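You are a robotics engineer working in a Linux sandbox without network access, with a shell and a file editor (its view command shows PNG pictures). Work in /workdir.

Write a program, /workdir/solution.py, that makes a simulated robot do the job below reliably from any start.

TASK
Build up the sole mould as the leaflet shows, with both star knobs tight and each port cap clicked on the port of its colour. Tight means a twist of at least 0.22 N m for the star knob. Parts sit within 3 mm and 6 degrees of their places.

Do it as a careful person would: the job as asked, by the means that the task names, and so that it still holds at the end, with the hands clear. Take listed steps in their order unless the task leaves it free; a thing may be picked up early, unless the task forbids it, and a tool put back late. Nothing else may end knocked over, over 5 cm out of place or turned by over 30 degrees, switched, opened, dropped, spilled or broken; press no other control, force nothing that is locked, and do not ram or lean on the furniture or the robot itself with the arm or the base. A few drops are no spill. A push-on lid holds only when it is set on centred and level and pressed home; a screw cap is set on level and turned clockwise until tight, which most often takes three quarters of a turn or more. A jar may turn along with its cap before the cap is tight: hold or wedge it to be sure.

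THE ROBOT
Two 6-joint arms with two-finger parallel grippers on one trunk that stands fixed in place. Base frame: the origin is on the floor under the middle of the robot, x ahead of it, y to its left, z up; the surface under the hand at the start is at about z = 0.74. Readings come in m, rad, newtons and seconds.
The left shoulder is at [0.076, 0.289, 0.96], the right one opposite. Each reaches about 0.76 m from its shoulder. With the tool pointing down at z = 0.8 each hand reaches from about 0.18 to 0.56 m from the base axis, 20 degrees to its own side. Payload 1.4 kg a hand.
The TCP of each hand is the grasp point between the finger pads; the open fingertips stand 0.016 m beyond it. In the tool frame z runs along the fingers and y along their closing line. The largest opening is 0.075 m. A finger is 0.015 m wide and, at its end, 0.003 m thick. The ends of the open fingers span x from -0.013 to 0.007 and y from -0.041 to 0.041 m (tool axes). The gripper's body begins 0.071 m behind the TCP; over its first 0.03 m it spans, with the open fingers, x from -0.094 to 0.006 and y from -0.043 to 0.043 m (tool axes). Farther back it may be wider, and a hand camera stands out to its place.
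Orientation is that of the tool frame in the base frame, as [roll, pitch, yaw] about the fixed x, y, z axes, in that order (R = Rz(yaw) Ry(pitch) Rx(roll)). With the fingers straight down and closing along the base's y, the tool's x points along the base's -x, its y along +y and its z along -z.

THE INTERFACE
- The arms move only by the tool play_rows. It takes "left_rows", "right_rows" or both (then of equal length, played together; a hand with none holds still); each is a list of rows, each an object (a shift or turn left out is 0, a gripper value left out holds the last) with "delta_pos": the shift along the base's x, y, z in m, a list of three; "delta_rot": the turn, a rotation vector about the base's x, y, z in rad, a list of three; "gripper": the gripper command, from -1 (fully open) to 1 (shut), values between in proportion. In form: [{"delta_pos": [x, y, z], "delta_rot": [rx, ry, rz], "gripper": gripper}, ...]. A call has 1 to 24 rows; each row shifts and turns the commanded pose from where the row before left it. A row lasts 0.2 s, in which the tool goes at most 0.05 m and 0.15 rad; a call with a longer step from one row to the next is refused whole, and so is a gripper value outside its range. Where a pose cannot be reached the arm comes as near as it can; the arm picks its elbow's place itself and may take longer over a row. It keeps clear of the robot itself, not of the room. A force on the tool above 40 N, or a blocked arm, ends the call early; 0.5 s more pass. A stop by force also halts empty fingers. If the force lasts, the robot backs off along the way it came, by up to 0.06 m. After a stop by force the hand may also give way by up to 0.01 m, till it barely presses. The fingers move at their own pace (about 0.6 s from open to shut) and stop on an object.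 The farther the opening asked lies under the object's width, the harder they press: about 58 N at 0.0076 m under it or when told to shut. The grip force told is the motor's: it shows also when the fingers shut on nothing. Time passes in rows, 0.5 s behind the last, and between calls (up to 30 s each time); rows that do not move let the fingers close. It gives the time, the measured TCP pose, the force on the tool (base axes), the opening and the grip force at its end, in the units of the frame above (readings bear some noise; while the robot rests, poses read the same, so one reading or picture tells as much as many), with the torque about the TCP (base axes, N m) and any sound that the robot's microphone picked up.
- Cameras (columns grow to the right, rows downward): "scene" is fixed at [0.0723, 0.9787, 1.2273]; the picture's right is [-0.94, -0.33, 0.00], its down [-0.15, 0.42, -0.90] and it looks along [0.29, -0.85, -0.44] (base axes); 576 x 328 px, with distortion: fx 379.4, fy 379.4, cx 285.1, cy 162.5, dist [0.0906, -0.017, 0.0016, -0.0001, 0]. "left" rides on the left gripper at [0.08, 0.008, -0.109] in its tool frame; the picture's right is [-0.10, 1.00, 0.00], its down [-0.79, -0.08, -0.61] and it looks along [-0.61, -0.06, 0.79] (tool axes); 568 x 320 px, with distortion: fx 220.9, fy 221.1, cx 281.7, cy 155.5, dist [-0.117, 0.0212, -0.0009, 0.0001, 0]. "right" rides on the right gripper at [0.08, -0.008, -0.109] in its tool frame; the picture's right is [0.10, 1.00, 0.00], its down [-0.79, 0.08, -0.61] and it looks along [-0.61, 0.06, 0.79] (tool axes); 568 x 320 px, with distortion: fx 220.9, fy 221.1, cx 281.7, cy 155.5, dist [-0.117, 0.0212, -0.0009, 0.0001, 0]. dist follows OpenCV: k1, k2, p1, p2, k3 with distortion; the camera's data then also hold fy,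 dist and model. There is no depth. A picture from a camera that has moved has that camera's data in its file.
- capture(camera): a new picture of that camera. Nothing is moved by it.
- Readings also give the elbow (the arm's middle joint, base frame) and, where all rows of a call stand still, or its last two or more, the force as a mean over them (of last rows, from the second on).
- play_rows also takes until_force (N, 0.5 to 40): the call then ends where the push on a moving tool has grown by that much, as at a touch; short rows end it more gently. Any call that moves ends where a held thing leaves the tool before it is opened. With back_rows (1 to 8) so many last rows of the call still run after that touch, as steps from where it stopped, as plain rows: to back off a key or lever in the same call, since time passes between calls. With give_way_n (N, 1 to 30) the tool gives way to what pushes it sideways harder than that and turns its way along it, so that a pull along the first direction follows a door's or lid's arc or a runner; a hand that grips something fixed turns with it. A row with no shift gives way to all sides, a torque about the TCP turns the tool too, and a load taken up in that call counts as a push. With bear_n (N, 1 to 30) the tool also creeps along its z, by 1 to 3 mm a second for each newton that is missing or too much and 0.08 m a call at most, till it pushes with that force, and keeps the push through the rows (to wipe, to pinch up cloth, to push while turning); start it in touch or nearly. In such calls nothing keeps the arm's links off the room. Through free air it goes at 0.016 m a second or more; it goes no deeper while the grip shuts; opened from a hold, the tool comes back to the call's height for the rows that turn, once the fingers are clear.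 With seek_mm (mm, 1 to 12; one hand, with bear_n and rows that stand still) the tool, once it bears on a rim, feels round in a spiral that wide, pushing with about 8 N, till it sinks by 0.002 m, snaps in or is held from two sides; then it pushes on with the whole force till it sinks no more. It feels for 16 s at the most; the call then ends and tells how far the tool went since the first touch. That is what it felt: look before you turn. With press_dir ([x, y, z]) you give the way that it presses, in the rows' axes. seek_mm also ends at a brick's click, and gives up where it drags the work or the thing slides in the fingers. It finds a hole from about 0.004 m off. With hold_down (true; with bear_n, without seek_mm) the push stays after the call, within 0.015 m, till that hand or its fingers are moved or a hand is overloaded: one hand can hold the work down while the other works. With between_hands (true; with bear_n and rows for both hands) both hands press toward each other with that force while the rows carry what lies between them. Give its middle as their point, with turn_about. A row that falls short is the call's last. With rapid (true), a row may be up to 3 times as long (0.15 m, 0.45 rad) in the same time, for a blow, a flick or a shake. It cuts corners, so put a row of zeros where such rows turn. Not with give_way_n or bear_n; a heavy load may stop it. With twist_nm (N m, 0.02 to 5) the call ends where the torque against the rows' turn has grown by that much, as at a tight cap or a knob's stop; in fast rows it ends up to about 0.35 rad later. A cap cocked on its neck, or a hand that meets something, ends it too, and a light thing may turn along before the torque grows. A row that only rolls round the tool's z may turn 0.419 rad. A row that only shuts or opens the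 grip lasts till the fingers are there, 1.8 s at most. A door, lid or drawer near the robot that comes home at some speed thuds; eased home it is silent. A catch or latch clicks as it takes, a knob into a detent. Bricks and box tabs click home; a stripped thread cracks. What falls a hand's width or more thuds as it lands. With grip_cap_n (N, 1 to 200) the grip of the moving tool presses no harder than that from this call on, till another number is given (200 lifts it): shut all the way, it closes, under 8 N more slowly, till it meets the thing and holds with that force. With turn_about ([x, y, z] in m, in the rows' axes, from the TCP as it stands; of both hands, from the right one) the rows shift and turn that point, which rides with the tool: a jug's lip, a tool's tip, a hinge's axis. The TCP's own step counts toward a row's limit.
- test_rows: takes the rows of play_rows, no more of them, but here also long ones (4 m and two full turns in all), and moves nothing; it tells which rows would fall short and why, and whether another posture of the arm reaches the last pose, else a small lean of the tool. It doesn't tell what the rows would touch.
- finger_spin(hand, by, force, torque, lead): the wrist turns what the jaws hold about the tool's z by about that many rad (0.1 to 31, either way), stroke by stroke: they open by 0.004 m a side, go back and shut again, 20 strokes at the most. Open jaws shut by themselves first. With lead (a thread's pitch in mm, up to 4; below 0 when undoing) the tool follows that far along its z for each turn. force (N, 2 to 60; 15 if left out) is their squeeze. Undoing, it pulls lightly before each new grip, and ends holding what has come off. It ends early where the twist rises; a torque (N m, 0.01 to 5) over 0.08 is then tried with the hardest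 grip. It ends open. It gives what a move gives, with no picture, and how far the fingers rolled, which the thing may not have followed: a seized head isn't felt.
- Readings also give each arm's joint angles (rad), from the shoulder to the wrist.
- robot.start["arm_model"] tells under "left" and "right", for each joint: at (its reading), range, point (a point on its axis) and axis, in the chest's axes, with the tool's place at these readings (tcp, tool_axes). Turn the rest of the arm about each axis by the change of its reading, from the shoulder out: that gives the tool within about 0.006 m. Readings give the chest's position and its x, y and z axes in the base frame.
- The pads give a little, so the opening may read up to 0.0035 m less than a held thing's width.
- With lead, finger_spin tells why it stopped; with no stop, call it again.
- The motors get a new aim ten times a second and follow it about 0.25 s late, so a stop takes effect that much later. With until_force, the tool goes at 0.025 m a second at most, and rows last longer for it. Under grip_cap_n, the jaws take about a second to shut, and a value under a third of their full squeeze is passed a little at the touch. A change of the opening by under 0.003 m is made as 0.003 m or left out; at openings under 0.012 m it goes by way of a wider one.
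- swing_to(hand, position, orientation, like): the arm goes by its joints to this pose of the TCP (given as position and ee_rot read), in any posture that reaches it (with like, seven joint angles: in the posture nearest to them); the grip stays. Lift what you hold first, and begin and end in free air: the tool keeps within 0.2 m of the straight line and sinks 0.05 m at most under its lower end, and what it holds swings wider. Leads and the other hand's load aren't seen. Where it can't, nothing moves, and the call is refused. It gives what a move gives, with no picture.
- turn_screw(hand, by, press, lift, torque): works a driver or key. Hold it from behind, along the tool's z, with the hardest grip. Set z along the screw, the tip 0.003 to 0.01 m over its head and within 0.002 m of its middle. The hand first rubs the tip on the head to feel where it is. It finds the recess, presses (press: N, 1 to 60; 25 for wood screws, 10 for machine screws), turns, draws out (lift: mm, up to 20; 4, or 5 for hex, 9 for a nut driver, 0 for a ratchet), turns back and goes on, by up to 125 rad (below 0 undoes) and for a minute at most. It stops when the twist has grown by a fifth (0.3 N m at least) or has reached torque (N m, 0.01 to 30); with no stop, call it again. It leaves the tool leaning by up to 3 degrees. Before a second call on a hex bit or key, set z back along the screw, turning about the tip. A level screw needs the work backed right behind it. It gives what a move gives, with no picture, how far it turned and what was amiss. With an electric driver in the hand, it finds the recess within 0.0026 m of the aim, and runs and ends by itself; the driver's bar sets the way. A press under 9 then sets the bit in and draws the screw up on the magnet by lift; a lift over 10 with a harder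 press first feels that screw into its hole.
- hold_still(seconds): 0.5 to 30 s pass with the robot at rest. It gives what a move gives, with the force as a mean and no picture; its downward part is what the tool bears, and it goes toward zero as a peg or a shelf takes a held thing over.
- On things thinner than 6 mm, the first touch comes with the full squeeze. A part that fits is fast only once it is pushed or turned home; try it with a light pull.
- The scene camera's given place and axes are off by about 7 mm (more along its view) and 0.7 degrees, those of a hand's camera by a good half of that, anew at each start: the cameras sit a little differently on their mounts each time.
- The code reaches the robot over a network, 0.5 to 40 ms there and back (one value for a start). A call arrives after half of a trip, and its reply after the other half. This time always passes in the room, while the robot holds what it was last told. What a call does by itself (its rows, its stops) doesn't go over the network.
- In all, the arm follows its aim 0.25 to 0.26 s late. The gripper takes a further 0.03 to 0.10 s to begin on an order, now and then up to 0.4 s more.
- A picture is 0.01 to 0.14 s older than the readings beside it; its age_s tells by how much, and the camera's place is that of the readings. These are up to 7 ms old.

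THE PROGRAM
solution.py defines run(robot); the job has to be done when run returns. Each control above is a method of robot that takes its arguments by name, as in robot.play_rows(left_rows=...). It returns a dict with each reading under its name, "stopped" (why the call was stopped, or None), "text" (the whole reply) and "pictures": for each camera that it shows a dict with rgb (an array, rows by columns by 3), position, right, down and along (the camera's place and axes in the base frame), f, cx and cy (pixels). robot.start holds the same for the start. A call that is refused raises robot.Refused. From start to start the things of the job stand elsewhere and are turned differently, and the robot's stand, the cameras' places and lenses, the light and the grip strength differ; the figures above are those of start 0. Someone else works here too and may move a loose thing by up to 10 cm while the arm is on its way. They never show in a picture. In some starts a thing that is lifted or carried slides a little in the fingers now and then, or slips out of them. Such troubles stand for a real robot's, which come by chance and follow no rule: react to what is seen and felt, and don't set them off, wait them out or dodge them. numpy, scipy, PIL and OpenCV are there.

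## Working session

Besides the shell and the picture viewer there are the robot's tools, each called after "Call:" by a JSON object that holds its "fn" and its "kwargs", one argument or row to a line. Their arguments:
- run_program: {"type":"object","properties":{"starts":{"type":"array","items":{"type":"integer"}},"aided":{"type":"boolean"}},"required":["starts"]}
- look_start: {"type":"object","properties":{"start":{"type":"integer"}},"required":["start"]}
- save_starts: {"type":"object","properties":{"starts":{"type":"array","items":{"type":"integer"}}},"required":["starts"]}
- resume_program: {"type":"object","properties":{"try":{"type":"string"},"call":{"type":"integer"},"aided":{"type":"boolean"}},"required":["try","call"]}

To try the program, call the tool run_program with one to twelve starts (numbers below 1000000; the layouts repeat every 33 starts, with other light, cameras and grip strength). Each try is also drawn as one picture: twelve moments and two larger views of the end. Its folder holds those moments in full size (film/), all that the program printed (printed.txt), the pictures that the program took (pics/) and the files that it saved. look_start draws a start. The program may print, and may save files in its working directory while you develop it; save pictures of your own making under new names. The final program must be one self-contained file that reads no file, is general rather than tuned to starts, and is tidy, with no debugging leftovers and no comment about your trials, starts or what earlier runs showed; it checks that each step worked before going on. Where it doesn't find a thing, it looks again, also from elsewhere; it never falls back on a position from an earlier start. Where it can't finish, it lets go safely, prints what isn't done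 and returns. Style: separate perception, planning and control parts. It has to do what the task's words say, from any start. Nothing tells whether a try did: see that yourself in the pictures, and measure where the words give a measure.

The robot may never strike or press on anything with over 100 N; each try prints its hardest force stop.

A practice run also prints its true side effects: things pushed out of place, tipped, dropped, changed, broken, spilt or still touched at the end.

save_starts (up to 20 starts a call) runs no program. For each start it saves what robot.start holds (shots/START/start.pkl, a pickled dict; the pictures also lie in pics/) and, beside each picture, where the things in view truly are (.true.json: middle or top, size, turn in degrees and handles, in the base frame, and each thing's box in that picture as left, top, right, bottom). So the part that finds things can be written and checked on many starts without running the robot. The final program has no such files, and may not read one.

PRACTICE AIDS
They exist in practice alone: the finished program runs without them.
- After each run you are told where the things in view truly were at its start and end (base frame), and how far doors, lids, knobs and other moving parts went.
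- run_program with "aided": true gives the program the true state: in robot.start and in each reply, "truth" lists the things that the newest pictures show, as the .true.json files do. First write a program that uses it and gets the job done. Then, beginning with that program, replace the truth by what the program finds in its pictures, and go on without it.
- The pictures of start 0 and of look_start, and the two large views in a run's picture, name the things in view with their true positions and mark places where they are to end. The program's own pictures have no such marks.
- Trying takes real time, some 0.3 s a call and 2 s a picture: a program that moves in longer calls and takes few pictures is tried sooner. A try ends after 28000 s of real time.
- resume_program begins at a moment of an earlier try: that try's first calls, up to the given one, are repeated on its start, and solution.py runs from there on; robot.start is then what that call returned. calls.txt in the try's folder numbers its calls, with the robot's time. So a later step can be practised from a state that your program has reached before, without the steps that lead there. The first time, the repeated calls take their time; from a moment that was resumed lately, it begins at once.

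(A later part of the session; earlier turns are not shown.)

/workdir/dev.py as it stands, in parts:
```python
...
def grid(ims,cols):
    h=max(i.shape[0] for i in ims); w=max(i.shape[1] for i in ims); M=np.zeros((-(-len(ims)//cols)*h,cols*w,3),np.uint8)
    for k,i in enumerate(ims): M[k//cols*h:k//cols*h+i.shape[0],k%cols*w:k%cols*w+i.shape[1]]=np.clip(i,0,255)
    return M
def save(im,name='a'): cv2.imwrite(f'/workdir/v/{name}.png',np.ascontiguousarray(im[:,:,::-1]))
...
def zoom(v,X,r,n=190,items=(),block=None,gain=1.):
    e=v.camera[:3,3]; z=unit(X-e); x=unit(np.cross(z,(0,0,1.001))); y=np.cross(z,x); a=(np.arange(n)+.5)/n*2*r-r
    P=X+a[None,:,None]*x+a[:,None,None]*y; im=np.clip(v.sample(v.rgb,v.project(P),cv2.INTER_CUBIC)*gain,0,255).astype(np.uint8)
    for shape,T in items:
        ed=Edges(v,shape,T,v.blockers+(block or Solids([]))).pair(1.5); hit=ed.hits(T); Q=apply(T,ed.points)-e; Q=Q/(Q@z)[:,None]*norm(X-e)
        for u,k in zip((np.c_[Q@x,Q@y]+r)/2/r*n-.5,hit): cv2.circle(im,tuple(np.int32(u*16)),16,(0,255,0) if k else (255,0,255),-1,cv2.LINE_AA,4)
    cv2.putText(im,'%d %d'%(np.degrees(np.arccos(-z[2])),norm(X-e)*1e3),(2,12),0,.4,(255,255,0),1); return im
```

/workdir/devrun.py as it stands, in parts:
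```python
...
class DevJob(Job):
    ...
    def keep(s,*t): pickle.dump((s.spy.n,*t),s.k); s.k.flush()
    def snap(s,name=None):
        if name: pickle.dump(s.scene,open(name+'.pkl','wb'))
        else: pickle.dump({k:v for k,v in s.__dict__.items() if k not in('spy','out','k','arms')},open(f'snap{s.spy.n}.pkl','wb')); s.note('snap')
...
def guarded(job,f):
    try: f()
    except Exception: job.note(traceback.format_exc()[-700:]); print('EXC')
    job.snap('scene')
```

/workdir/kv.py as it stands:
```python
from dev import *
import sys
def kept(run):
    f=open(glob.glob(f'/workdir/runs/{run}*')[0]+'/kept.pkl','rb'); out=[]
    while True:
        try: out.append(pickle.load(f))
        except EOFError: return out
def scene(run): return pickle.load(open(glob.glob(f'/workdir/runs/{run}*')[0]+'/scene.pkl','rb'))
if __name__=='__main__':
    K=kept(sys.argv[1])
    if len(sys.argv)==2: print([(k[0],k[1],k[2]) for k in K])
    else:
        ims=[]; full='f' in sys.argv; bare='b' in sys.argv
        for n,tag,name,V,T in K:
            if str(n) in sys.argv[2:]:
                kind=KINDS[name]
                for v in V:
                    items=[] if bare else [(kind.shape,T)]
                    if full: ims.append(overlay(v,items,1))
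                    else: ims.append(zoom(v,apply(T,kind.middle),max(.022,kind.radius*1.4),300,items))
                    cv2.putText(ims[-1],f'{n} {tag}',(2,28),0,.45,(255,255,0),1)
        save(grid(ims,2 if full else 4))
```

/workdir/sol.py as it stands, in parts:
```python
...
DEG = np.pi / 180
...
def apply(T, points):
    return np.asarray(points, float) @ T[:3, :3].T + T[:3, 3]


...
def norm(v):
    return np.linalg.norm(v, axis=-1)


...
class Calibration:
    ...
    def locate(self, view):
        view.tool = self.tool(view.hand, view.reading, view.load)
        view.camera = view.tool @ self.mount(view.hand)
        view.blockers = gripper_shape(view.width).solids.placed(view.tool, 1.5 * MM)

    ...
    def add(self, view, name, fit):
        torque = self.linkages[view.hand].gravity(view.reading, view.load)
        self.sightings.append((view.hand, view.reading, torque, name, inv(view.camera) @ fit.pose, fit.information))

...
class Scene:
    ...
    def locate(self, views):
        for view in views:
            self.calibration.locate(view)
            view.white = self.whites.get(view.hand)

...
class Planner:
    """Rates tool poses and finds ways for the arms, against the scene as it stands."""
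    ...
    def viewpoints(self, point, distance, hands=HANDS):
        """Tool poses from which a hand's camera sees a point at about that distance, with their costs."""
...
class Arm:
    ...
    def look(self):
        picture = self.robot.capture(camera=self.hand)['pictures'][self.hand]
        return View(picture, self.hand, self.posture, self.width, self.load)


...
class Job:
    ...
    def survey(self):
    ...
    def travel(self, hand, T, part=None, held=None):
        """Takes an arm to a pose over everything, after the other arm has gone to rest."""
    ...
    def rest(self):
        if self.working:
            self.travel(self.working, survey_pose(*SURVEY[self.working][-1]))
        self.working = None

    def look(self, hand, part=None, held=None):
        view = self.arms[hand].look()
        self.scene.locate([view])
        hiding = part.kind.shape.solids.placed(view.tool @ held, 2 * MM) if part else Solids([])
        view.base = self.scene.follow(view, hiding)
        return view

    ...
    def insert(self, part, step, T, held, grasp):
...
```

Call:
{"fn": "run_program", "kwargs": {
  "starts": [0,33],
  "aided": true
}}

```text
start 0: the program ran to its end; ended at 638 s after 533 calls; force stops 1, the hardest at 40 N; side effects: none; picture: runs/014_start0/film.png
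truly, at the start (base frame, m): mould base middle [0.417, 0.159, 0.775], turned 19.0 degrees; outer side ring middle [0.284, 0.432, 0.76], turned -91.0 degrees; inner side ring middle [0.357, 0.485, 0.76], turned 86.0 degrees; core plate middle [0.474, 0.429, 0.774], turned -91.0 degrees; heel insert middle [0.256, -0.055, 0.754], turned -180.0 degrees; waist insert middle [0.312, -0.15, 0.754], turned -90.0 degrees; toe insert middle [0.314, -0.248, 0.754], turned -139.0 degrees; vent plug middle [0.351, -0.025, 0.755], turned 126.0 degrees; guide pin middle [0.515, -0.05, 0.777], turned -90.0 degrees; guide pin middle [0.515, -0.092, 0.777], turned -90.0 degrees; guide pin middle [0.515, -0.134, 0.777], turned -90.0 degrees; guide pin middle [0.515, -0.176, 0.777], turned -90.0 degrees; sprue bush middle [0.515, -0.235, 0.765], turned -90.0 degrees; clamp collar middle [0.385, -0.098, 0.752], turned -90.0 degrees; clamp collar middle [0.567, -0.186, 0.744], turned -56.0 degrees; star knob middle [0.435, -0.024, 0.76], turned 116.0 degrees
truly, at the end (base frame, m): mould base middle [0.417, 0.159, 0.775], turned 19.0 degrees; inner side ring middle [0.408, 0.185, 0.782], turned 20.0 degrees; core plate middle [0.417, 0.158, 0.806], turned 19.0 degrees; guide pin middle [0.355, 0.093, 0.775], turned 143.0 degrees; guide pin middle [0.328, 0.172, 0.775], turned -59.0 degrees; sprue bush middle [0.515, -0.235, 0.765], turned -90.0 degrees; clamp collar middle [0.385, -0.098, 0.752], turned -90.0 degrees; clamp collar middle [0.567, -0.186, 0.744], turned -56.0 degrees; star knob middle [0.435, -0.024, 0.76], turned 116.0 degrees; star knob middle [0.448, -0.135, 0.76], turned -90.0 degrees; red port cap middle [0.252, -0.167, 0.757], turned 179.0 degrees; blue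 port cap middle [0.455, -0.247, 0.757], turned 162.0 degrees; mould parts board middle [0.4, -0.15, 0.751], turned -90.0 degrees; mould plate board middle [0.394, 0.43, 0.75], turned -91.0 degrees
EXC

start 33: the program ran to its end; ended at 614 s after 516 calls; force stops 0; side effects: none; picture: runs/014_start33/film.png
truly, at the start (base frame, m): mould base middle [0.417, 0.159, 0.775], turned 19.0 degrees; outer side ring middle [0.284, 0.432, 0.76], turned -91.0 degrees; inner side ring middle [0.357, 0.485, 0.76], turned 86.0 degrees; core plate middle [0.474, 0.429, 0.774], turned -91.0 degrees; heel insert middle [0.256, -0.055, 0.754], turned -180.0 degrees; waist insert middle [0.312, -0.15, 0.754], turned -90.0 degrees; toe insert middle [0.314, -0.248, 0.754], turned -139.0 degrees; vent plug middle [0.351, -0.025, 0.755], turned 126.0 degrees; guide pin middle [0.515, -0.05, 0.777], turned -90.0 degrees; guide pin middle [0.515, -0.092, 0.777], turned -90.0 degrees; guide pin middle [0.515, -0.134, 0.777], turned -90.0 degrees; guide pin middle [0.515, -0.176, 0.777], turned -90.0 degrees; sprue bush middle [0.515, -0.235, 0.765], turned -90.0 degrees; clamp collar middle [0.385, -0.098, 0.752], turned -90.0 degrees; clamp collar middle [0.567, -0.186, 0.744], turned -56.0 degrees; star knob middle [0.435, -0.024, 0.76], turned 116.0 degrees
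truly, at the end (base frame, m): mould base middle [0.417, 0.159, 0.775], turned 19.0 degrees; inner side ring middle [0.407, 0.186, 0.774], turned 19.0 degrees; core plate middle [0.417, 0.159, 0.803], turned -161.0 degrees; guide pin middle [0.479, 0.225, 0.775], turned -35.0 degrees; guide pin middle [0.355, 0.093, 0.775], turned 164.0 degrees; guide pin middle [0.328, 0.173, 0.775], turned -60.0 degrees; sprue bush middle [0.515, -0.235, 0.765], turned -90.0 degrees; clamp collar middle [0.385, -0.098, 0.752], turned -90.0 degrees; clamp collar middle [0.567, -0.186, 0.744], turned -56.0 degrees; star knob middle [0.435, -0.024, 0.76], turned 116.0 degrees; star knob middle [0.448, -0.135, 0.76], turned -90.0 degrees; red port cap middle [0.251, -0.167, 0.757], turned 178.0 degrees; blue port cap middle [0.462, -0.25, 0.757], turned -13.0 degrees; mould parts board middle [0.399, -0.15, 0.751], turned -90.0 degrees; mould plate board middle [0.394, 0.43, 0.75], turned -91.0 degrees
EXC
```

```bash
cd /workdir && grep -v -e inspect -e before -e 'at grasp' -e snap runs/014_start0/log.txt | cut -c1-170 | sed 's/  */ /g' | tail -150
```

```text
[132] over seat [-0.1 0. -1.6 0.1 0.1 -0.1]
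[133] to 9 [-0.1 -0.5 11.8 -0. 0.1 0.1] [-0.5, -1.4, 0.3] None
[134] to 3 [ 0.5 -0.1 1.6 0.2 -0.1 -0. ] [5.2, -2.7, -1.3] None
[135] to -2 [ 0.6 0.1 1.2 0.2 -0.1 -0. ] [-0.4, -1.3, 3.1] None
[136] to -6 [ 0.4 0. -0.4 -0. -0.2 0. ] [-5.9, 2.5, 5.0] None
[140] TRUE waist [-3.2 0. 6. ] z [ 0. 12.] tilt 0 yaw 0.0 {'size': [0.049, 0.057, 0.012]}
[157] toe right cost 4.3 tilt 0
[167] width 0.0572 0.057 58.4
[169] in hand 0.87 [ 1. -0.1 0.1 -0.4 0.2 -0.3] width 0.0572 base [-0.2 0.1 0.3 0.1 0.1 0. ]
[171] in hand 0.85 [ 0. -0. -0.2 -0.1 0.1 0.2] width 0.0572 base [ 0.1 -0.2 -0.1 0. 0. 0. ]
[175] set down [-1. 0.6 -0.4 0.2 -0.1 0. ]
[181] toe left cost 0.6 tilt 0
[190] width 0.0571 0.057 58.2
[192] in hand 0.95 [-1.7 0.2 -0.3 -0. -0.6 0.3] width 0.0571 base [-0.4 -0.3 -0. 0. 0.1 -0. ]
[196] in hand 0.91 [ 0. 0. 0. -0. -0.2 -0.2] width 0.0571 base [-0.1 -0. 0.1 0. -0. 0. ]
[198] in hand 0.94 [-0. 0. 0. -0. 0. -0.] width 0.0571 base [-0.1 -0.1 0. 0. 0. -0. ]
[202] over seat [ 0.2 0.2 -0.9 0.1 -0.1 -0.1]
[203] to 9 [ 0.4 -0.2 11.8 0.2 0. 0.1] [-0.9, 0.7, -2.0] None
[204] to 3 [ 0.4 -0.9 2.3 0. -0.3 -0.2] [5.1, -1.2, -3.9] None
[205] to -2 [ 0.3 0.9 -1.1 -0. -0.3 -0. ] [-2.4, -0.2, 0.1] None
[206] to -6 [ 0.5 0.3 -1. 0.1 0. -0.1] [-2.4, 0.9, 1.1] None
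[210] TRUE toe [49. 1.1 6. ] z [ 0. 12.] tilt 0 yaw 0.0 {'size': [0.053, 0.058, 0.012]}
[214] vent left cost 1.0 tilt 0
[223] width 0.0121 0.013800000000000002 57.9
[225] in hand 1.00 [ 0.8 0.2 0.1 0. -0.2 0. ] width 0.0121 base [ 0. -0.2 0.2 0. -0. -0. ]
[228] in hand 0.94 [ 0. -0. -0.1 0. -0. 0. ] width 0.0121 base [-0.1 -0.1 -0.2 -0. -0.1 -0.1]
[230] in hand 1.00 [ 0. 0. -0.1 -0. -0. -0. ] width 0.0121 base [ 0.1 0. -0. -0. -0. -0.1]
[234] over seat [ 0.1 0.2 -1.5 -0. 0.1 -0. ]
[235] to 9 [ 1.1 0.2 11.7 -0.1 -0.4 0.1] [-4.9, 1.8, 1.3] None
[236] to 5 [ 0. -0.2 6.2 -0.1 0.2 -0.2] [-0.5, 1.1, 0.1] None
[237] to 1 [ 0.5 0.3 4.6 -0. 0. -0.1] [0.1, -0.3, 5.3] None
[241] TRUE vent [-3.2 0. 7. ] z [ 0. 13.] tilt 0 yaw 127.0 {'size': [0.014, 0.014, 0.014]}
[246] pin right cost 0.1 tilt 0
[255] width 0.0086 0.01 58.0
[257] in hand 0.29 [ 0.1 0.1 0. -0.4 0.3 0. ] width 0.0086 base None
[262] in hand 0.18 [ 0.1 -0. 0. -0. 0.2 -0. ] width 0.0086 base [ 0.5 -0.1 0. 0.1 0.2 0. ]
[264] in hand 0.12 [-0. -0.1 0. 0.1 -0.1 -0. ] width 0.0086 base [ 0.5 -0.4 -0.5 0. 0.1 -0.1]
[268] over seat [-0.7 0.7 -1.1 0.1 0.1 0.2]
[269] to 13 [-0. 0.6 14.7 0. -0.1 -0.1] [0.5, -0.7, 0.6] None
[270] to 7 [ 0.2 -0. 7.9 0. -0.1 -0.1] [-0.5, 0.2, 1.1] None
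[271] to 1 [ 0.6 -0.7 0.4 0. -0.1 -0.1] [-1.4, -2.4, 0.4] None
[272] to -2 [ 0.3 -0.4 -2.1 -0.1 0. 0.4] [-3.1, -5.0, -0.5] None
[273] to -6 [-0.9 0.8 -2.6 -0.2 0.1 0. ] [-3.5, -5.8, 3.2] None
[277] TRUE pin [-80.1 -42.2 13. ] z [-16. 42.] tilt 0 yaw 135.0 {'size': [0.01, 0.01, 0.058]}
[281] pin right cost 0.5 tilt 7
[291] width 0.0086 0.01 58.2
[293] in hand 0.50 [-0.2 -0.2 -0. 0.3 0.1 0.1] width 0.0086 base None
[297] in hand 0.42 [-0. 0. -0. -0. 0.2 -0. ] width 0.0086 base [-0.5 0.6 0.2 -0. -0. 0.1]
[299] in hand 0.42 [ 0.2 0.1 0.1 -0.1 0.7 -0.1] width 0.0086 base [-0.2 0.3 -0. -0.1 0. 0.1]
[303] over seat [ 1.6 0.4 0.4 0.3 -0.2 0. ]
[304] to 13 [-0.2 0.3 17. 0. -0. -0.1] [-1.9, -2.4, 0.3] None
[305] to 7 [ 0.1 0.6 8.2 0. -0. -0.1] [0.4, 0.4, -0.1] None
[306] to 1 [ 0.1 0.4 1. 0.1 -0.2 0.2] [-0.5, 0.5, 0.7] None
[307] to -2 [ 0.6 0.3 -0. 0.2 -0.2 0.2] [6.0, 7.1, 0.2] None
[308] to -6 [-0.1 0.2 -0.7 0.1 -0.1 0.1] [-2.1, -4.0, 2.3] None
[312] TRUE pin [-80.1 -42.2 13. ] z [-16. 42.] tilt 0 yaw 135.0 {'size': [0.01, 0.01, 0.058]}
[312] TRUE pin [-80.9 41.6 13. ] z [-16. 42.] tilt 0 yaw -74.0 {'size': [0.01, 0.01, 0.058]}
[317] pin left cost 2.7 tilt 30
[326] width 0.0088 0.01 57.9
[328] in hand 0.70 [-0.4 -0.1 -0.2 -0.2 0.8 0.4] width 0.0088 base None
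[331] in hand 0.61 [ 0.1 -0.1 0.2 0.1 -0.3 -0.3] width 0.0088 base [-0.3 0.3 0.5 -0.1 0.1 0. ]
[333] in hand 0.50 [ 0. -0.1 -0.1 0.1 0.3 -0.2] width 0.0088 base [ 0.1 0.2 0.3 -0.1 0.1 -0. ]
[336] over seat [ 0.3 0.2 -1.5 -0.2 -0.2 0.1]
[337] to 13 [ 1.9 0.1 16.7 -0.1 -0.3 -0. ] [-1.2, 0.1, 1.0] None
[338] to 7 [ 1.8 -0.2 6.7 -0.2 -0.6 0.1] [1.1, 0.1, -0.9] None
[339] to 1 [ 1.6 -0.4 4. -0.2 -0.5 0.1] [-2.8, 2.6, 0.6] None
[340] to -2 [ 1.6 -1.1 -1.3 -0.1 -0.4 0.2] [-1.1, 1.2, 1.0] None
[341] to -6 [ 1.9 -0.6 -1.8 -0.1 -0.3 0.2] [1.3, -1.1, 2.2] None
[345] TRUE pin [-80.1 -42.2 13. ] z [-16. 42.] tilt 0 yaw 135.0 {'size': [0.01, 0.01, 0.058]}
[345] TRUE pin [ 79.9 -41.3 13. ] z [-16. 42.] tilt 0 yaw -51.0 {'size': [0.01, 0.01, 0.058]}
[345] TRUE pin [-80.9 41.6 13. ] z [-16. 42.] tilt 0 yaw -74.0 {'size': [0.01, 0.01, 0.058]}
[350] pin right cost 3.1 tilt 0
[360] width 0.0086 0.01 57.8
[362] in hand 1.00 [-1.1 0.3 -0.3 -0.4 0.8 0. ] width 0.0086 base None
[365] in hand 0.85 [ 0. -0. -0. -0. 0.1 -0. ] width 0.0086 base [ 0.5 -0.2 -0.1 0. -0. -0. ]
[368] set down [0.4 0.3 1.5 0. 0. 0.1]
[374] pin left cost 0.0 tilt 0
[385] width 0.0085 0.01 57.8
[387] in hand 0.20 [ 0.4 -0.2 0.1 0.7 -0.6 0. ] width 0.0085 base [ 0.1 0. -0. -0. -0. 0. ]
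[390] in hand 0.20 [ 0.1 -0. 0. 0. 0.2 0. ] width 0.0085 base [-0.5 -0.5 -0. -0. -0.1 -0.2]
[392] in hand 0.20 [-0. -0.1 -0. 0.1 0. 0. ] width 0.0085 base [-0.2 0. -0.2 0. -0.1 -0.1]
[396] over seat [ 0.7 -0.4 0.3 0.1 -0.1 -0.2]
[397] to 13 [ 1. 0.7 15.3 0. -0.2 0.1] [-6.2, 1.1, 0.6] None
[398] to 7 [ 1.6 -0.8 10.3 0. -0.6 -0. ] [0.8, 1.2, 0.0] None
[399] to 1 [ 1.9 -0.1 9. -0. -0.2 -0.2] [-1.8, -0.1, 3.3] None
[400] to -2 [ 2. -0.5 8.5 -0.1 -0.3 -0.3] [5.3, -1.9, 9.6] None
[401] to -6 [ 1.6 -1. 7.6 -0.2 -0.8 -0. ] [-1.1, -0.4, 13.1] None
[405] TRUE pin [-80.1 -42.2 13. ] z [-16. 42.] tilt 0 yaw 135.0 {'size': [0.01, 0.01, 0.058]}
[405] TRUE pin [ 79.6 -42.2 13. ] z [-16. 42.] tilt 0 yaw -56.0 {'size': [0.01, 0.01, 0.058]}
[405] TRUE pin [-80.9 41.6 13. ] z [-16. 42.] tilt 0 yaw -74.0 {'size': [0.01, 0.01, 0.058]}
[405] TRUE pin [57. 42.8 5. ] z [-1. 11.] tilt 90 yaw -87.0 {'size': [0.01, 0.01, 0.058]}
[409] outer ring left cost 1.0 tilt 8
[417] width 0.0275 0.029500000000000002 58.3
[419] in hand 0.93 [-0.2 0.9 -0.1 0.5 -0.5 0. ] width 0.0275 base [-0.1 -0.5 1.4 -0.2 -0.1 -0. ]
[422] in hand 0.95 [-0.1 -0. -0.1 -0. 0.1 -0.2] width 0.0275 base [ 0.1 -0.1 0.6 -0. 0. -0. ]
[424] in hand 0.96 [-0. 0. -0. -0.1 0. -0. ] width 0.0275 base [-0.1 0.3 0.2 0. -0. -0. ]
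[428] over seat [ 0.6 0. -0. 0. 0.1 -0. ]
[429] to 39 [ 0.5 -0.2 41.4 -0.1 -0.2 0. ] [-1.2, 1.1, -3.8] None
[430] to 33 [ 1. 0.7 35.7 -0.1 -0.2 0. ] [-0.3, 0.1, -3.1] None
[431] to 27 [-0.8 0.4 25.7 -0.1 0. 0. ] [0.1, -0.1, -2.8] None
[432] to 21 [-0.5 0. 20.4 0.2 0.2 -0.1] [-5.0, 2.3, -2.8] None
[433] to 15 [ 0.6 0.3 14.2 -0.1 -0.1 0. ] [8.3, -2.5, -5.8] None
[434] to 9 [-0.7 -0.4 10.6 0.1 -0.1 -0.1] [-0.7, 1.5, -4.6] None
[435] to 3 [-0.2 -0.1 2.6 0.1 0.1 -0. ] [-1.3, 0.1, -3.5] None
[436] to -2 [ 0.7 -0.4 -0.2 0.1 -0. -0.1] [2.2, -0.9, -1.7] None
[437] to -6 [ 0.6 0.5 -1.4 -0.1 -0.4 0. ] [3.5, -1.0, -1.6] None
[441] TRUE outer ring [ 0. -27.5 12. ] z [ 0. 24.] tilt 0 yaw 0.0 {'size': [0.19, 0.055, 0.024]}
[445] inner ring left cost 0.5 tilt 0
[455] width 0.0286 0.03 57.6
[457] in hand 0.92 [-0.6 -0.5 0.5 -0.8 -0.1 0.9] width 0.0284 base None
[461] in hand 0.86 [-0.2 -0. -0.3 0.2 0.3 0. ] width 0.0284 base [ 0.4 -0.2 0.1 -0. -0.1 -0. ]
[463] in hand 0.84 [-0. -0. -0. 0.1 0. 0. ] width 0.0284 base [-0. 0.2 -0.1 0. -0. -0.1]
[467] over seat [ 0.6 -0.4 0.1 -0.1 -0.2 -0. ]
[468] to 39 [-1.2 0. 39.8 0.1 0.1 0. ] [0.5, 0.3, -2.7] None
[469] to 33 [ 1.4 -0.9 36.1 0. -0.4 -0. ] [-1.0, 0.4, -2.2] None
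[470] to 27 [-1.4 0.9 25.4 -0.2 0.1 -0.3] [-5.9, 0.6, -4.3] None
[471] to 21 [ 0.5 0.2 22. -0.2 -0.5 0.1] [-0.7, 0.2, -2.7] None
[472] to 15 [ 1.3 -0.2 20.8 -0.2 -0.5 -0. ] [0.2, 0.2, 0.2] None
[473] to 9 [ 0.5 -1.2 16.1 -0.3 0.1 0.3] [-1.1, 0.4, 2.5] None
[474] to 3 [-0.9 -1.8 11.4 -0.5 0.4 0.2] [0.2, 0.6, 7.5] None
[475] to -2 [-0.8 -1.1 10.2 -1.3 0.4 0.1] [-0.6, 0.9, 15.3] None
[476] to -6 [-0.8 -1.2 9.2 -1.3 0.4 -0. ] [-2.2, 3.7, 21.5] None
[480] TRUE inner ring [-2.3 27.2 25. ] z [ 1. 50.] tilt 8 yaw -1.0 {'size': [0.19, 0.055, 0.024]}
[484] plate left cost 0.0 tilt 0
[494] width 0.0158 0.015 57.8
[496] in hand 0.84 [-0.5 0.1 -0.6 -0.1 0.1 -0. ] width 0.0158 base None
[500] in hand 0.76 [ 0. -0. 0. 0. -0. 0.] width 0.0158 base None
[502] in hand 0.73 [-0. -0. 0. -0. -0. 0.] width 0.0158 base None
[506] over seat [ 1.6 -0.3 -0.9 -0. -0.4 0. ]
[507] to 23 [ 0.8 0.6 25.7 -0.1 0.1 -0.2] [4.5, -1.1, -3.6] None
[508] to 17 [ 0.4 0.1 23.4 -0. -0. -0.1] [3.0, -1.6, 0.1] None
[509] to 11 [-0.5 -0.5 20.1 -0.1 -0.3 -0.1] [0.6, -0.8, 3.5] None
[510] to 5 [-0.1 0.2 19.5 -0.3 -0.3 0. ] [2.2, -0.8, 9.7] None
[511] to -2 [-0.4 -0.2 18. -0.3 -0.3 -0.1] [-2.1, 0.3, 18.6] None
[512] to -6 [ 0.1 -0.9 15. -0.2 -0.2 0. ] [-1.8, 0.0, 27.6] None
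[516] TRUE plate [-0.3 -0.9 44. ] z [16. 72.] tilt 4 yaw 0.0 {'size': [0.254, 0.11, 0.043]}
[521] sprue right cost 3.8 tilt 0
[532] width 0.0317 0.024 58.2
[533] Traceback (most recent call last):
 File "/workdir/devrun.py", line 42, in guarded
 try: f()
 ~^^
 File "solution.py", line 8, in f
 ~~~~~~~~~~~^^^^^^
 File "/workdir/sol.py", line 1823, in install
 held = self.take(part, hand, T, grasp)
 File "/workdir/sol.py", line 1755, in take
 raise Trouble(f'the fingers missed the {part.name}')
sol.Trouble: the fingers missed the sprue
```

```bash
cd /workdir && export OMP_NUM_THREADS=1; cat > w3.py <<'EOF'
from kv import *
K=kept(sys.argv[1]); ims=[]; r=float(sys.argv[2])
for n,tag,name,V,T in K:
    if str(n) in sys.argv[3:]:
        kind=KINDS[name]
        for v in V:
            for it in ([],[(kind.shape,T)]):
                ims.append(zoom(v,apply(T,kind.middle),r,200,it,gain=1.3)); cv2.putText(ims[-1],f'{n} {tag}',(2,28),0,.45,(255,255,0),1)
save(grid(ims,6))
EOF
python w3.py 014_start0 .035 257 264 293 328 362 374 387 392 402; python kv.py 014_start0 | tr ')' '\n' | grep pin | tr '\n' ' ' | tr -d "'(" | sed 's/, pin//g'
```

```text
, 246, inspect , 250, before , 257, hand , 262, hand , 264, hand , 274, seated , 281, inspect , 284, before , 293, hand , 297, hand , 299, hand , 309, seated , 317, inspect , 321, before , 328, hand , 331, hand , 333, hand , 342, seated , 350, inspect , 353, before , 362, hand , 365, hand , 374, inspect , 378, before , 387, hand , 390, hand , 392, hand , 402, seated 
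```

View /workdir/v/a.png

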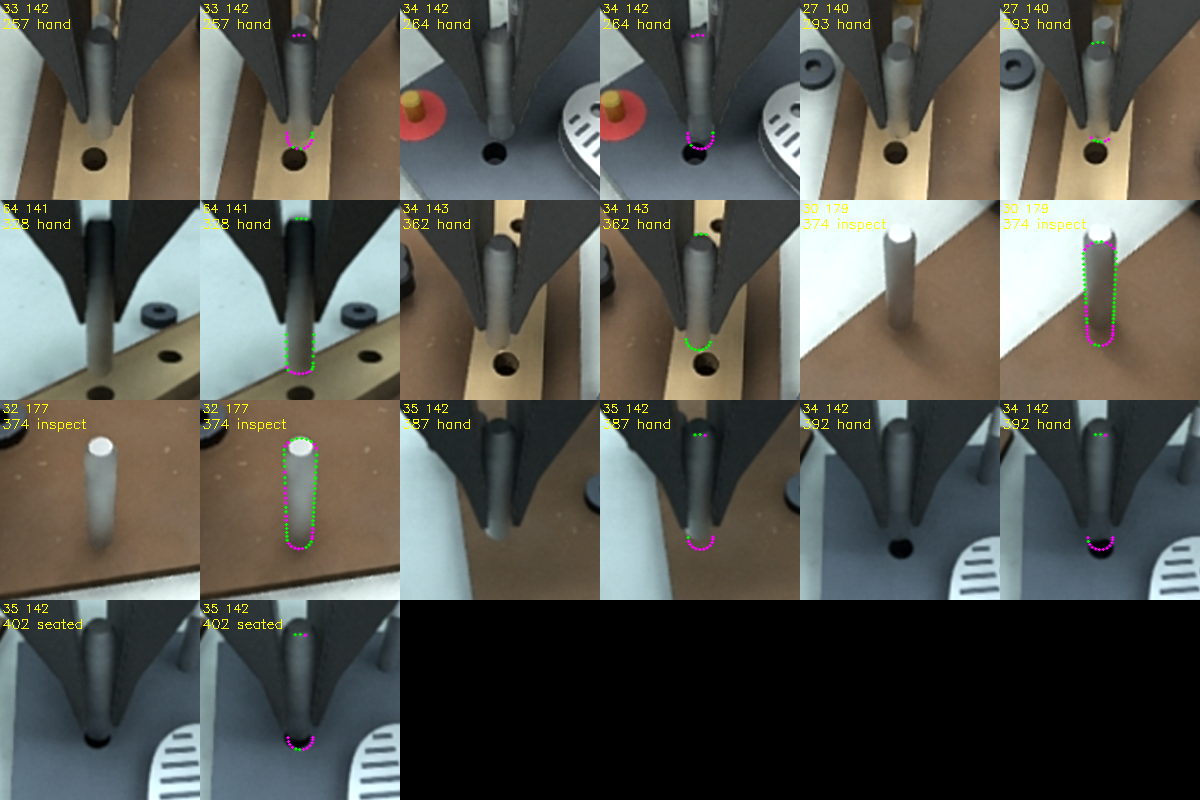

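```bash
cd /workdir && export OMP_NUM_THREADS=1; ls runs/014_start0/*.pkl | tr '\n' ' '; grep -v -e before -e 'at grasp' -e snap -e '  to ' -e 'in hand' -e width -e TRUE runs/014_start33/log.txt | cut -c1-110 | sed 's/  */ /g' | grep -v '^ ' | head -60 | tr '\n' '|' | cut -c1-2500
cat > solution.py <<'EOF'
import sys; sys.path.insert(0,'/workdir')
from devrun import *
def run(robot):
    job=DevJob(robot)
    def f():
        job.survey(); job.snap(); done=set()
        for part in job.scene.parts:
            if part.name in done or part.pose is None or part.name in('heel','waist','toe','inner ring','outer ring'): continue
            if part.name not in('knob',): done.add(part.name)
            X=apply(part.pose,part.kind.middle); ways=[]; V=[]; pl=Planner(job.scene)
            d=.24 if part.name=='plate' else .15
            opts=pl.viewpoints(X,d)+pl.viewpoints(X,d+.025)
            for want in (62,62,55,40,20):
                c,h,T,w=min(opts,key=lambda o:o[0]*.3+(np.arccos(o[3][2])/DEG-want)**2/50+sum(3*max(0,1-norm(o[3]-k)) for k in ways)+2*(o[1]!=job.working))
                job.travel(h,T); V.append(job.look(h)); ways.append(w)
            job.scene.locate(V); job.keep('model',part.name,V,part.pose)
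        job.rest()
    guarded(job,f)
EOF
```

```text
runs/014_start0/kept.pkl runs/014_start0/scene.pkl runs/014_start0/snap110.pkl runs/014_start0/snap140.pkl runs/014_start0/snap210.pkl runs/014_start0/snap241.pkl runs/014_start0/snap277.pkl runs/014_start0/snap312.pkl runs/014_start0/snap345.pkl runs/014_start0/snap405.pkl runs/014_start0/snap441.pkl runs/014_start0/snap480.pkl runs/014_start0/snap516.pkl runs/014_start0/snap55.pkl [59] inspect heel 0.88 0.89 paint 0.98 lean 0 [ 0.4 -0.3 -0.1]|[59] heel left cost 4.5 tilt 7|[78] set down [ 0.1 0.4 -2.5 0. 0.1 0. ]|[84] inspect heel 0.40 0.99 paint 0.92 lean 0 [ 3.4 1.8 -0.4]|[84] heel left cost 0.7 tilt 0|[104] over seat [ 0.2 -0.4 -0.5 -0.2 0.1 0. ]|[116] inspect waist 0.90 0.90 paint 0.94 lean 0 [ 0.3 -0.2 0.7]|[116] waist left cost 1.3 tilt 15|[137] over seat [ 0.4 0.1 -0.1 -0.1 -0.2 -0.2]|[150] inspect toe 0.78 0.79 paint 0.94 lean 0 [0.3 0.2 0.5]|[150] toe right cost 4.3 tilt 0|[166] set down [-0.5 -1.4 -0.5 -0.2 0.2 -0.2]|[172] inspect toe 0.89 0.87 paint 0.94 lean 1 [ 0.2 -0.7 -0.3]|[172] toe left cost 0.7 tilt 1|[195] over seat [ 2. -0.3 1. -0.4 -0.3 -0.1]|[207] inspect vent 0.62 0.62 paint 0.87 lean 0 [0.4 0. 0.3]|[207] vent left cost 1.0 tilt 0|[226] over seat [ 0. 0.1 -1.6 -0.1 -0.2 -0.1]|[239] inspect pin 0.71 0.68 paint 0.95 lean 0 [ 0. 0.2 -0.2]|[239] pin right cost 0.0 tilt 0|[260] over seat [ 0.4 -1.2 -3. -0.1 0.1 0. ]|[273] inspect pin 0.57 0.08 paint 0.95 lean 1 [0.3 0. 0.1]|[273] pin right cost 0.5 tilt 8|[295] over seat [ 1.7 -0.5 0.4 -0.1 0. -0.1]|[304] inspect pin 0.45 0.68 paint 0.95 lean 0 [ 1.4 -1.9 -1.7]|[304] pin right cost 3.1 tilt 0|[324] set down [-0.1 0.4 -1.1 -0.2 -0.2 0.1]|[330] inspect pin 0.48 0.48 paint 0.95 lean 1 [ 1.3 -0.5 0.2]|[330] pin left cost 0.0 tilt 1|[350] over seat [ 1.3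 0.1 -0.1 -0.1 -0.2 0. ]|[364] inspect pin 0.92 0.82 paint 0.95 lean 0 [ 0.4 -0.2 -0.1]|[364] pin left cost 1.9 tilt 23|[386] over seat [ 0.3 -0.7 -0.6 -0.3 -0.1 -0.1]|[399] inspect outer ring 0.97 0.97 paint 0.89 lean 0 [ 0.2 -0.1 0.7]|[399] outer ring left cost 1.0 tilt 8|[418] over seat [-0.4 0.1 -1.7 0.1 0.2 0.1]|[435] inspect inner ring 0.88 0.88 paint 0.87 lean 0 [ 0.2 -0.6 0.4]|[435] inner ring left cost 0.5 tilt 0|[457] over seat [-0.7 0.6 -0.4 -0. 0. 0.1]|[474] inspect plate 0.84 0.59 paint 0.97 lean 0 [-0.5 0.9 0.1]|[474] plate left cost 0.0 tilt 0|[492] over seat [-0.1 -0. -1.3 -0.2 0.1 -0. ]|[507] inspect sprue 0.77 0.52 paint 0.98 lean 0 [ 0.3 0.4 -0.2]|[507] sprue right cost 3.8 tilt 0|[516] Traceback (most recent call last):|sol.Trouble: the fingers missed the sprue||
```

Call:
{"fn": "run_program", "kwargs": {
  "starts": [0,26]
}}

```text
start 0: the program ran to its end; ended at 231 s after 131 calls; force stops 0; side effects: none; picture: runs/015_start0/film.png
truly, at the start (base frame, m): mould base middle [0.417, 0.159, 0.775], turned 19.0 degrees; outer side ring middle [0.284, 0.432, 0.76], turned -91.0 degrees; inner side ring middle [0.357, 0.485, 0.76], turned 86.0 degrees; core plate middle [0.474, 0.429, 0.774], turned -91.0 degrees; heel insert middle [0.256, -0.055, 0.754], turned -180.0 degrees; waist insert middle [0.312, -0.15, 0.754], turned -90.0 degrees; toe insert middle [0.314, -0.248, 0.754], turned -139.0 degrees; vent plug middle [0.351, -0.025, 0.755], turned 126.0 degrees; guide pin middle [0.515, -0.05, 0.777], turned -90.0 degrees; guide pin middle [0.515, -0.092, 0.777], turned -90.0 degrees; guide pin middle [0.515, -0.134, 0.777], turned -90.0 degrees; guide pin middle [0.515, -0.176, 0.777], turned -90.0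 degrees; sprue bush middle [0.515, -0.235, 0.765], turned -90.0 degrees; clamp collar middle [0.385, -0.098, 0.752], turned -90.0 degrees; clamp collar middle [0.567, -0.186, 0.744], turned -56.0 degrees; star knob middle [0.435, -0.024, 0.76], turned 116.0 degrees
truly, at the end (base frame, m): mould base middle [0.417, 0.159, 0.775], turned 19.0 degrees; outer side ring middle [0.284, 0.432, 0.76], turned -91.0 degrees; inner side ring middle [0.357, 0.485, 0.76], turned 86.0 degrees; core plate middle [0.474, 0.429, 0.774], turned -91.0 degrees; heel insert middle [0.256, -0.055, 0.754], turned -180.0 degrees; waist insert middle [0.312, -0.15, 0.754], turned -90.0 degrees; toe insert middle [0.314, -0.248, 0.754], turned -139.0 degrees; vent plug middle [0.307, -0.085, 0.755], turned 138.0 degrees; guide pin middle [0.515, -0.05, 0.777], turned -90.0 degrees; guide pin middle [0.515, -0.092, 0.777], turned -90.0 degrees; guide pin middle [0.515, -0.134, 0.777], turned -90.0 degrees; guide pin middle [0.515, -0.176, 0.777], turned -90.0 degrees; sprue bush middle [0.515, -0.235, 0.765], turned -90.0 degrees; clamp collar middle [0.385, -0.098, 0.752], turned -90.0 degrees; clamp collar middle [0.567, -0.186, 0.744], turned -56.0 degrees; star knob middle [0.43, -0.01, 0.752], turned 125.0 degrees
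EXC

start 26: the program ran to its end; ended at 305 s after 164 calls; force stops 0; side effects: none; picture: runs/015_start26/film.png
truly, at the start (base frame, m): mould base middle [0.437, 0.218, 0.775], turned -165.0 degrees; outer side ring middle [0.305, 0.534, 0.76], turned 86.0 degrees; inner side ring middle [0.432, 0.521, 0.76], turned -91.0 degrees; core plate middle [0.539, 0.518, 0.774], turned -91.0 degrees; heel insert middle [0.358, -0.029, 0.754], turned -28.0 degrees; waist insert middle [0.362, -0.1, 0.754], turned -90.0 degrees; toe insert middle [0.362, -0.183, 0.754], turned -90.0 degrees; vent plug middle [0.415, 0.01, 0.755], turned -158.0 degrees; guide pin middle [0.565, 0.0, 0.777], turned -90.0 degrees; guide pin middle [0.565, -0.042, 0.777], turned -90.0 degrees; guide pin middle [0.565, -0.084, 0.777], turned -90.0 degrees; guide pin middle [0.565, -0.126, 0.777], turned -90.0 degrees; sprue bush middle [0.649, -0.135, 0.751], turned 16.0 degrees; clamp collar middle [0.447, -0.082, 0.752], turned 124.0 degrees; clamp collar middle [0.43, -0.183, 0.752], turned 94.0 degrees; star knob middle [0.486, 0.053, 0.757], turned -3.0 degrees
truly, at the end (base frame, m): mould base middle [0.437, 0.218, 0.775], turned -165.0 degrees; outer side ring middle [0.305, 0.534, 0.76], turned 86.0 degrees; inner side ring middle [0.432, 0.521, 0.76], turned -91.0 degrees; core plate middle [0.539, 0.518, 0.774], turned -91.0 degrees; heel insert middle [0.358, -0.029, 0.754], turned -28.0 degrees; waist insert middle [0.362, -0.1, 0.754], turned -90.0 degrees; toe insert middle [0.362, -0.183, 0.754], turned -90.0 degrees; vent plug middle [0.415, 0.01, 0.755], turned -158.0 degrees; guide pin middle [0.565, 0.0, 0.777], turned -90.0 degrees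; guide pin middle [0.565, -0.042, 0.777], turned -90.0 degrees; guide pin middle [0.565, -0.084, 0.777], turned -90.0 degrees; guide pin middle [0.565, -0.126, 0.777], turned -90.0 degrees; sprue bush middle [0.649, -0.135, 0.751], turned 16.0 degrees; clamp collar middle [0.447, -0.082, 0.752], turned 124.0 degrees; clamp collar middle [0.43, -0.183, 0.752], turned 94.0 degrees; star knob middle [0.486, 0.053, 0.757], turned -3.0 degrees
```

```bash
cd /workdir && export OMP_NUM_THREADS=1; tail -8 runs/015_start0/log.txt | cut -c1-200; python kv.py 015_start0; python kv.py 015_start26; cat > w4.py <<'EOF'
from kv import *
ims=[]
for run in sys.argv[2:]:
  for n,tag,name,V,T in kept(run):
    if name in sys.argv[1].split(','):
        kind=KINDS[name]
        for v in V[:5]:
            ims.append(zoom(v,apply(T,kind.middle),kind.radius*1.15 if name!='plate' else .07,230,[],gain=1.3 if name!='knob' else 2.2))
save(grid(ims,5))
EOF
python w4.py pin,sprue,vent 015_start0 015_start26
```

```text
    job.travel(h,T); V.append(job.look(h)); ways.append(w)
    ~~~~~~~~~~^^^^^
  File "/workdir/sol.py", line 1670, in travel
    way = Planner(self.scene).way(hand, arm.posture, arm.posture_for(T), points)
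  File "/workdir/sol.py", line 1373, in way
    raise Trouble(f'no clear way for the {hand} arm')
sol.Trouble: no clear way for the left arm

[(66, 'model', 'vent'), (77, 'model', 'pin'), (88, 'model', 'plate'), (100, 'model', 'sprue'), (111, 'model', 'collar'), (124, 'model', 'knob')]
[(66, 'model', 'vent'), (78, 'model', 'pin'), (89, 'model', 'plate'), (100, 'model', 'sprue'), (111, 'model', 'collar'), (125, 'model', 'knob'), (138, 'model', 'knob'), (151, 'model', 'red cap'), (163, 'model', 'blue cap')]
```

View /workdir/v/a.png

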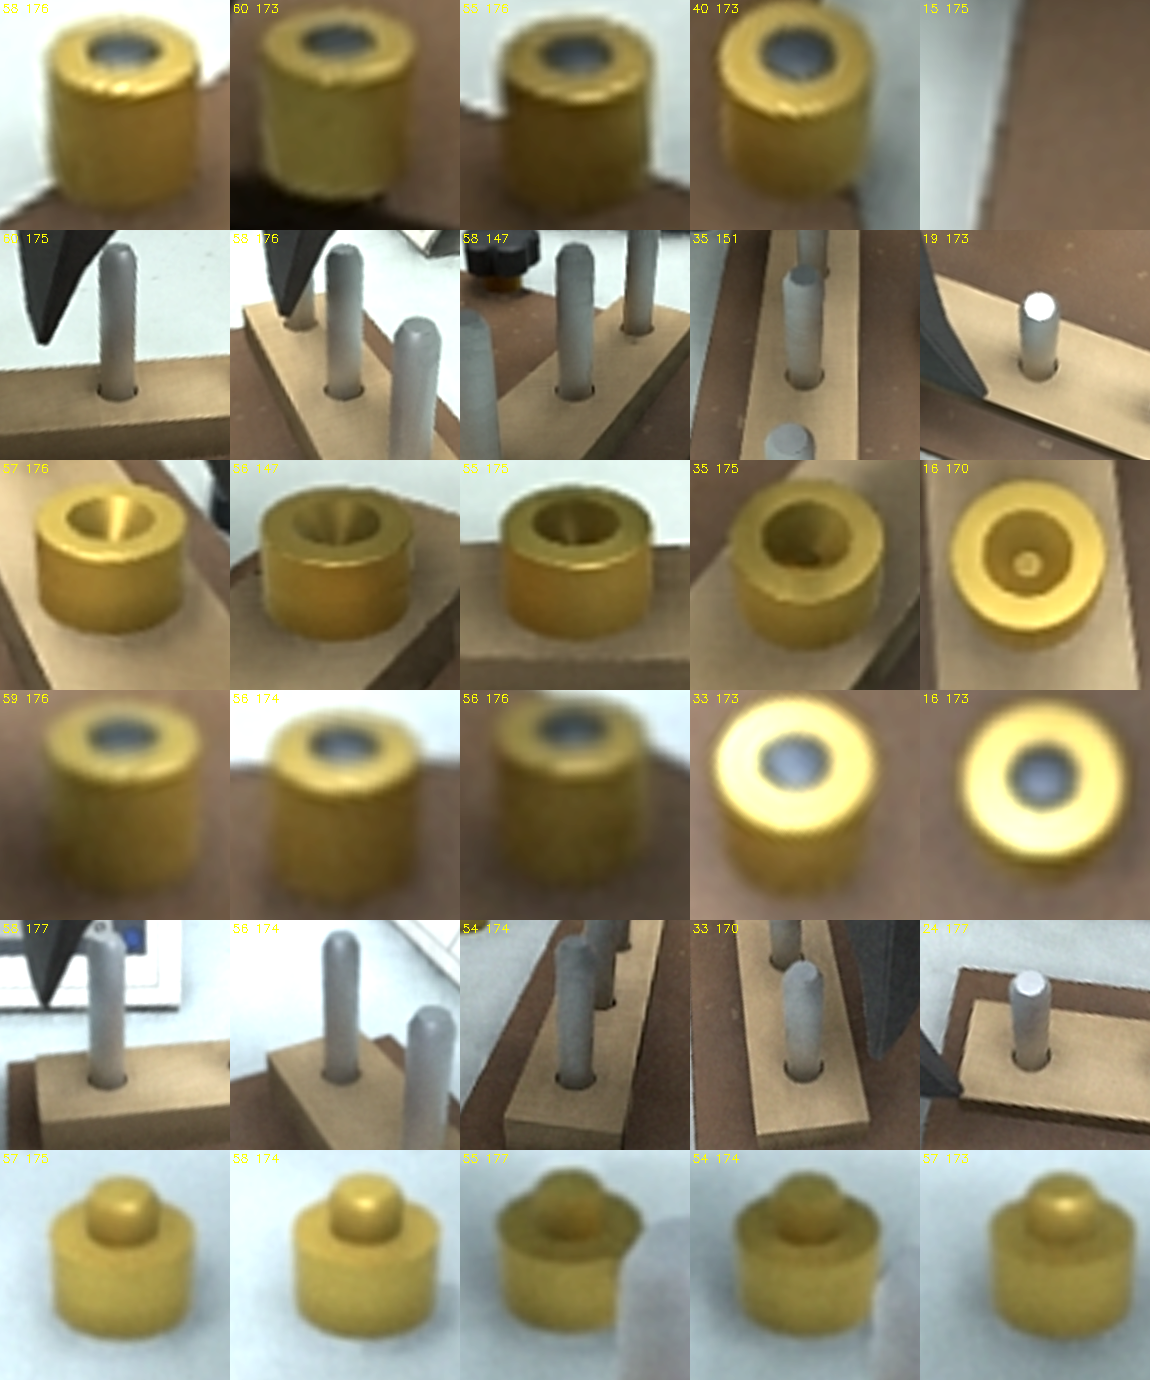

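```bash
cd /workdir && export OMP_NUM_THREADS=1; python w4.py "knob,red cap,blue cap" 015_start0 015_start26; cp v/a.png v/b.png; python w4.py plate,collar 015_start0
```

```text
(no output)
```

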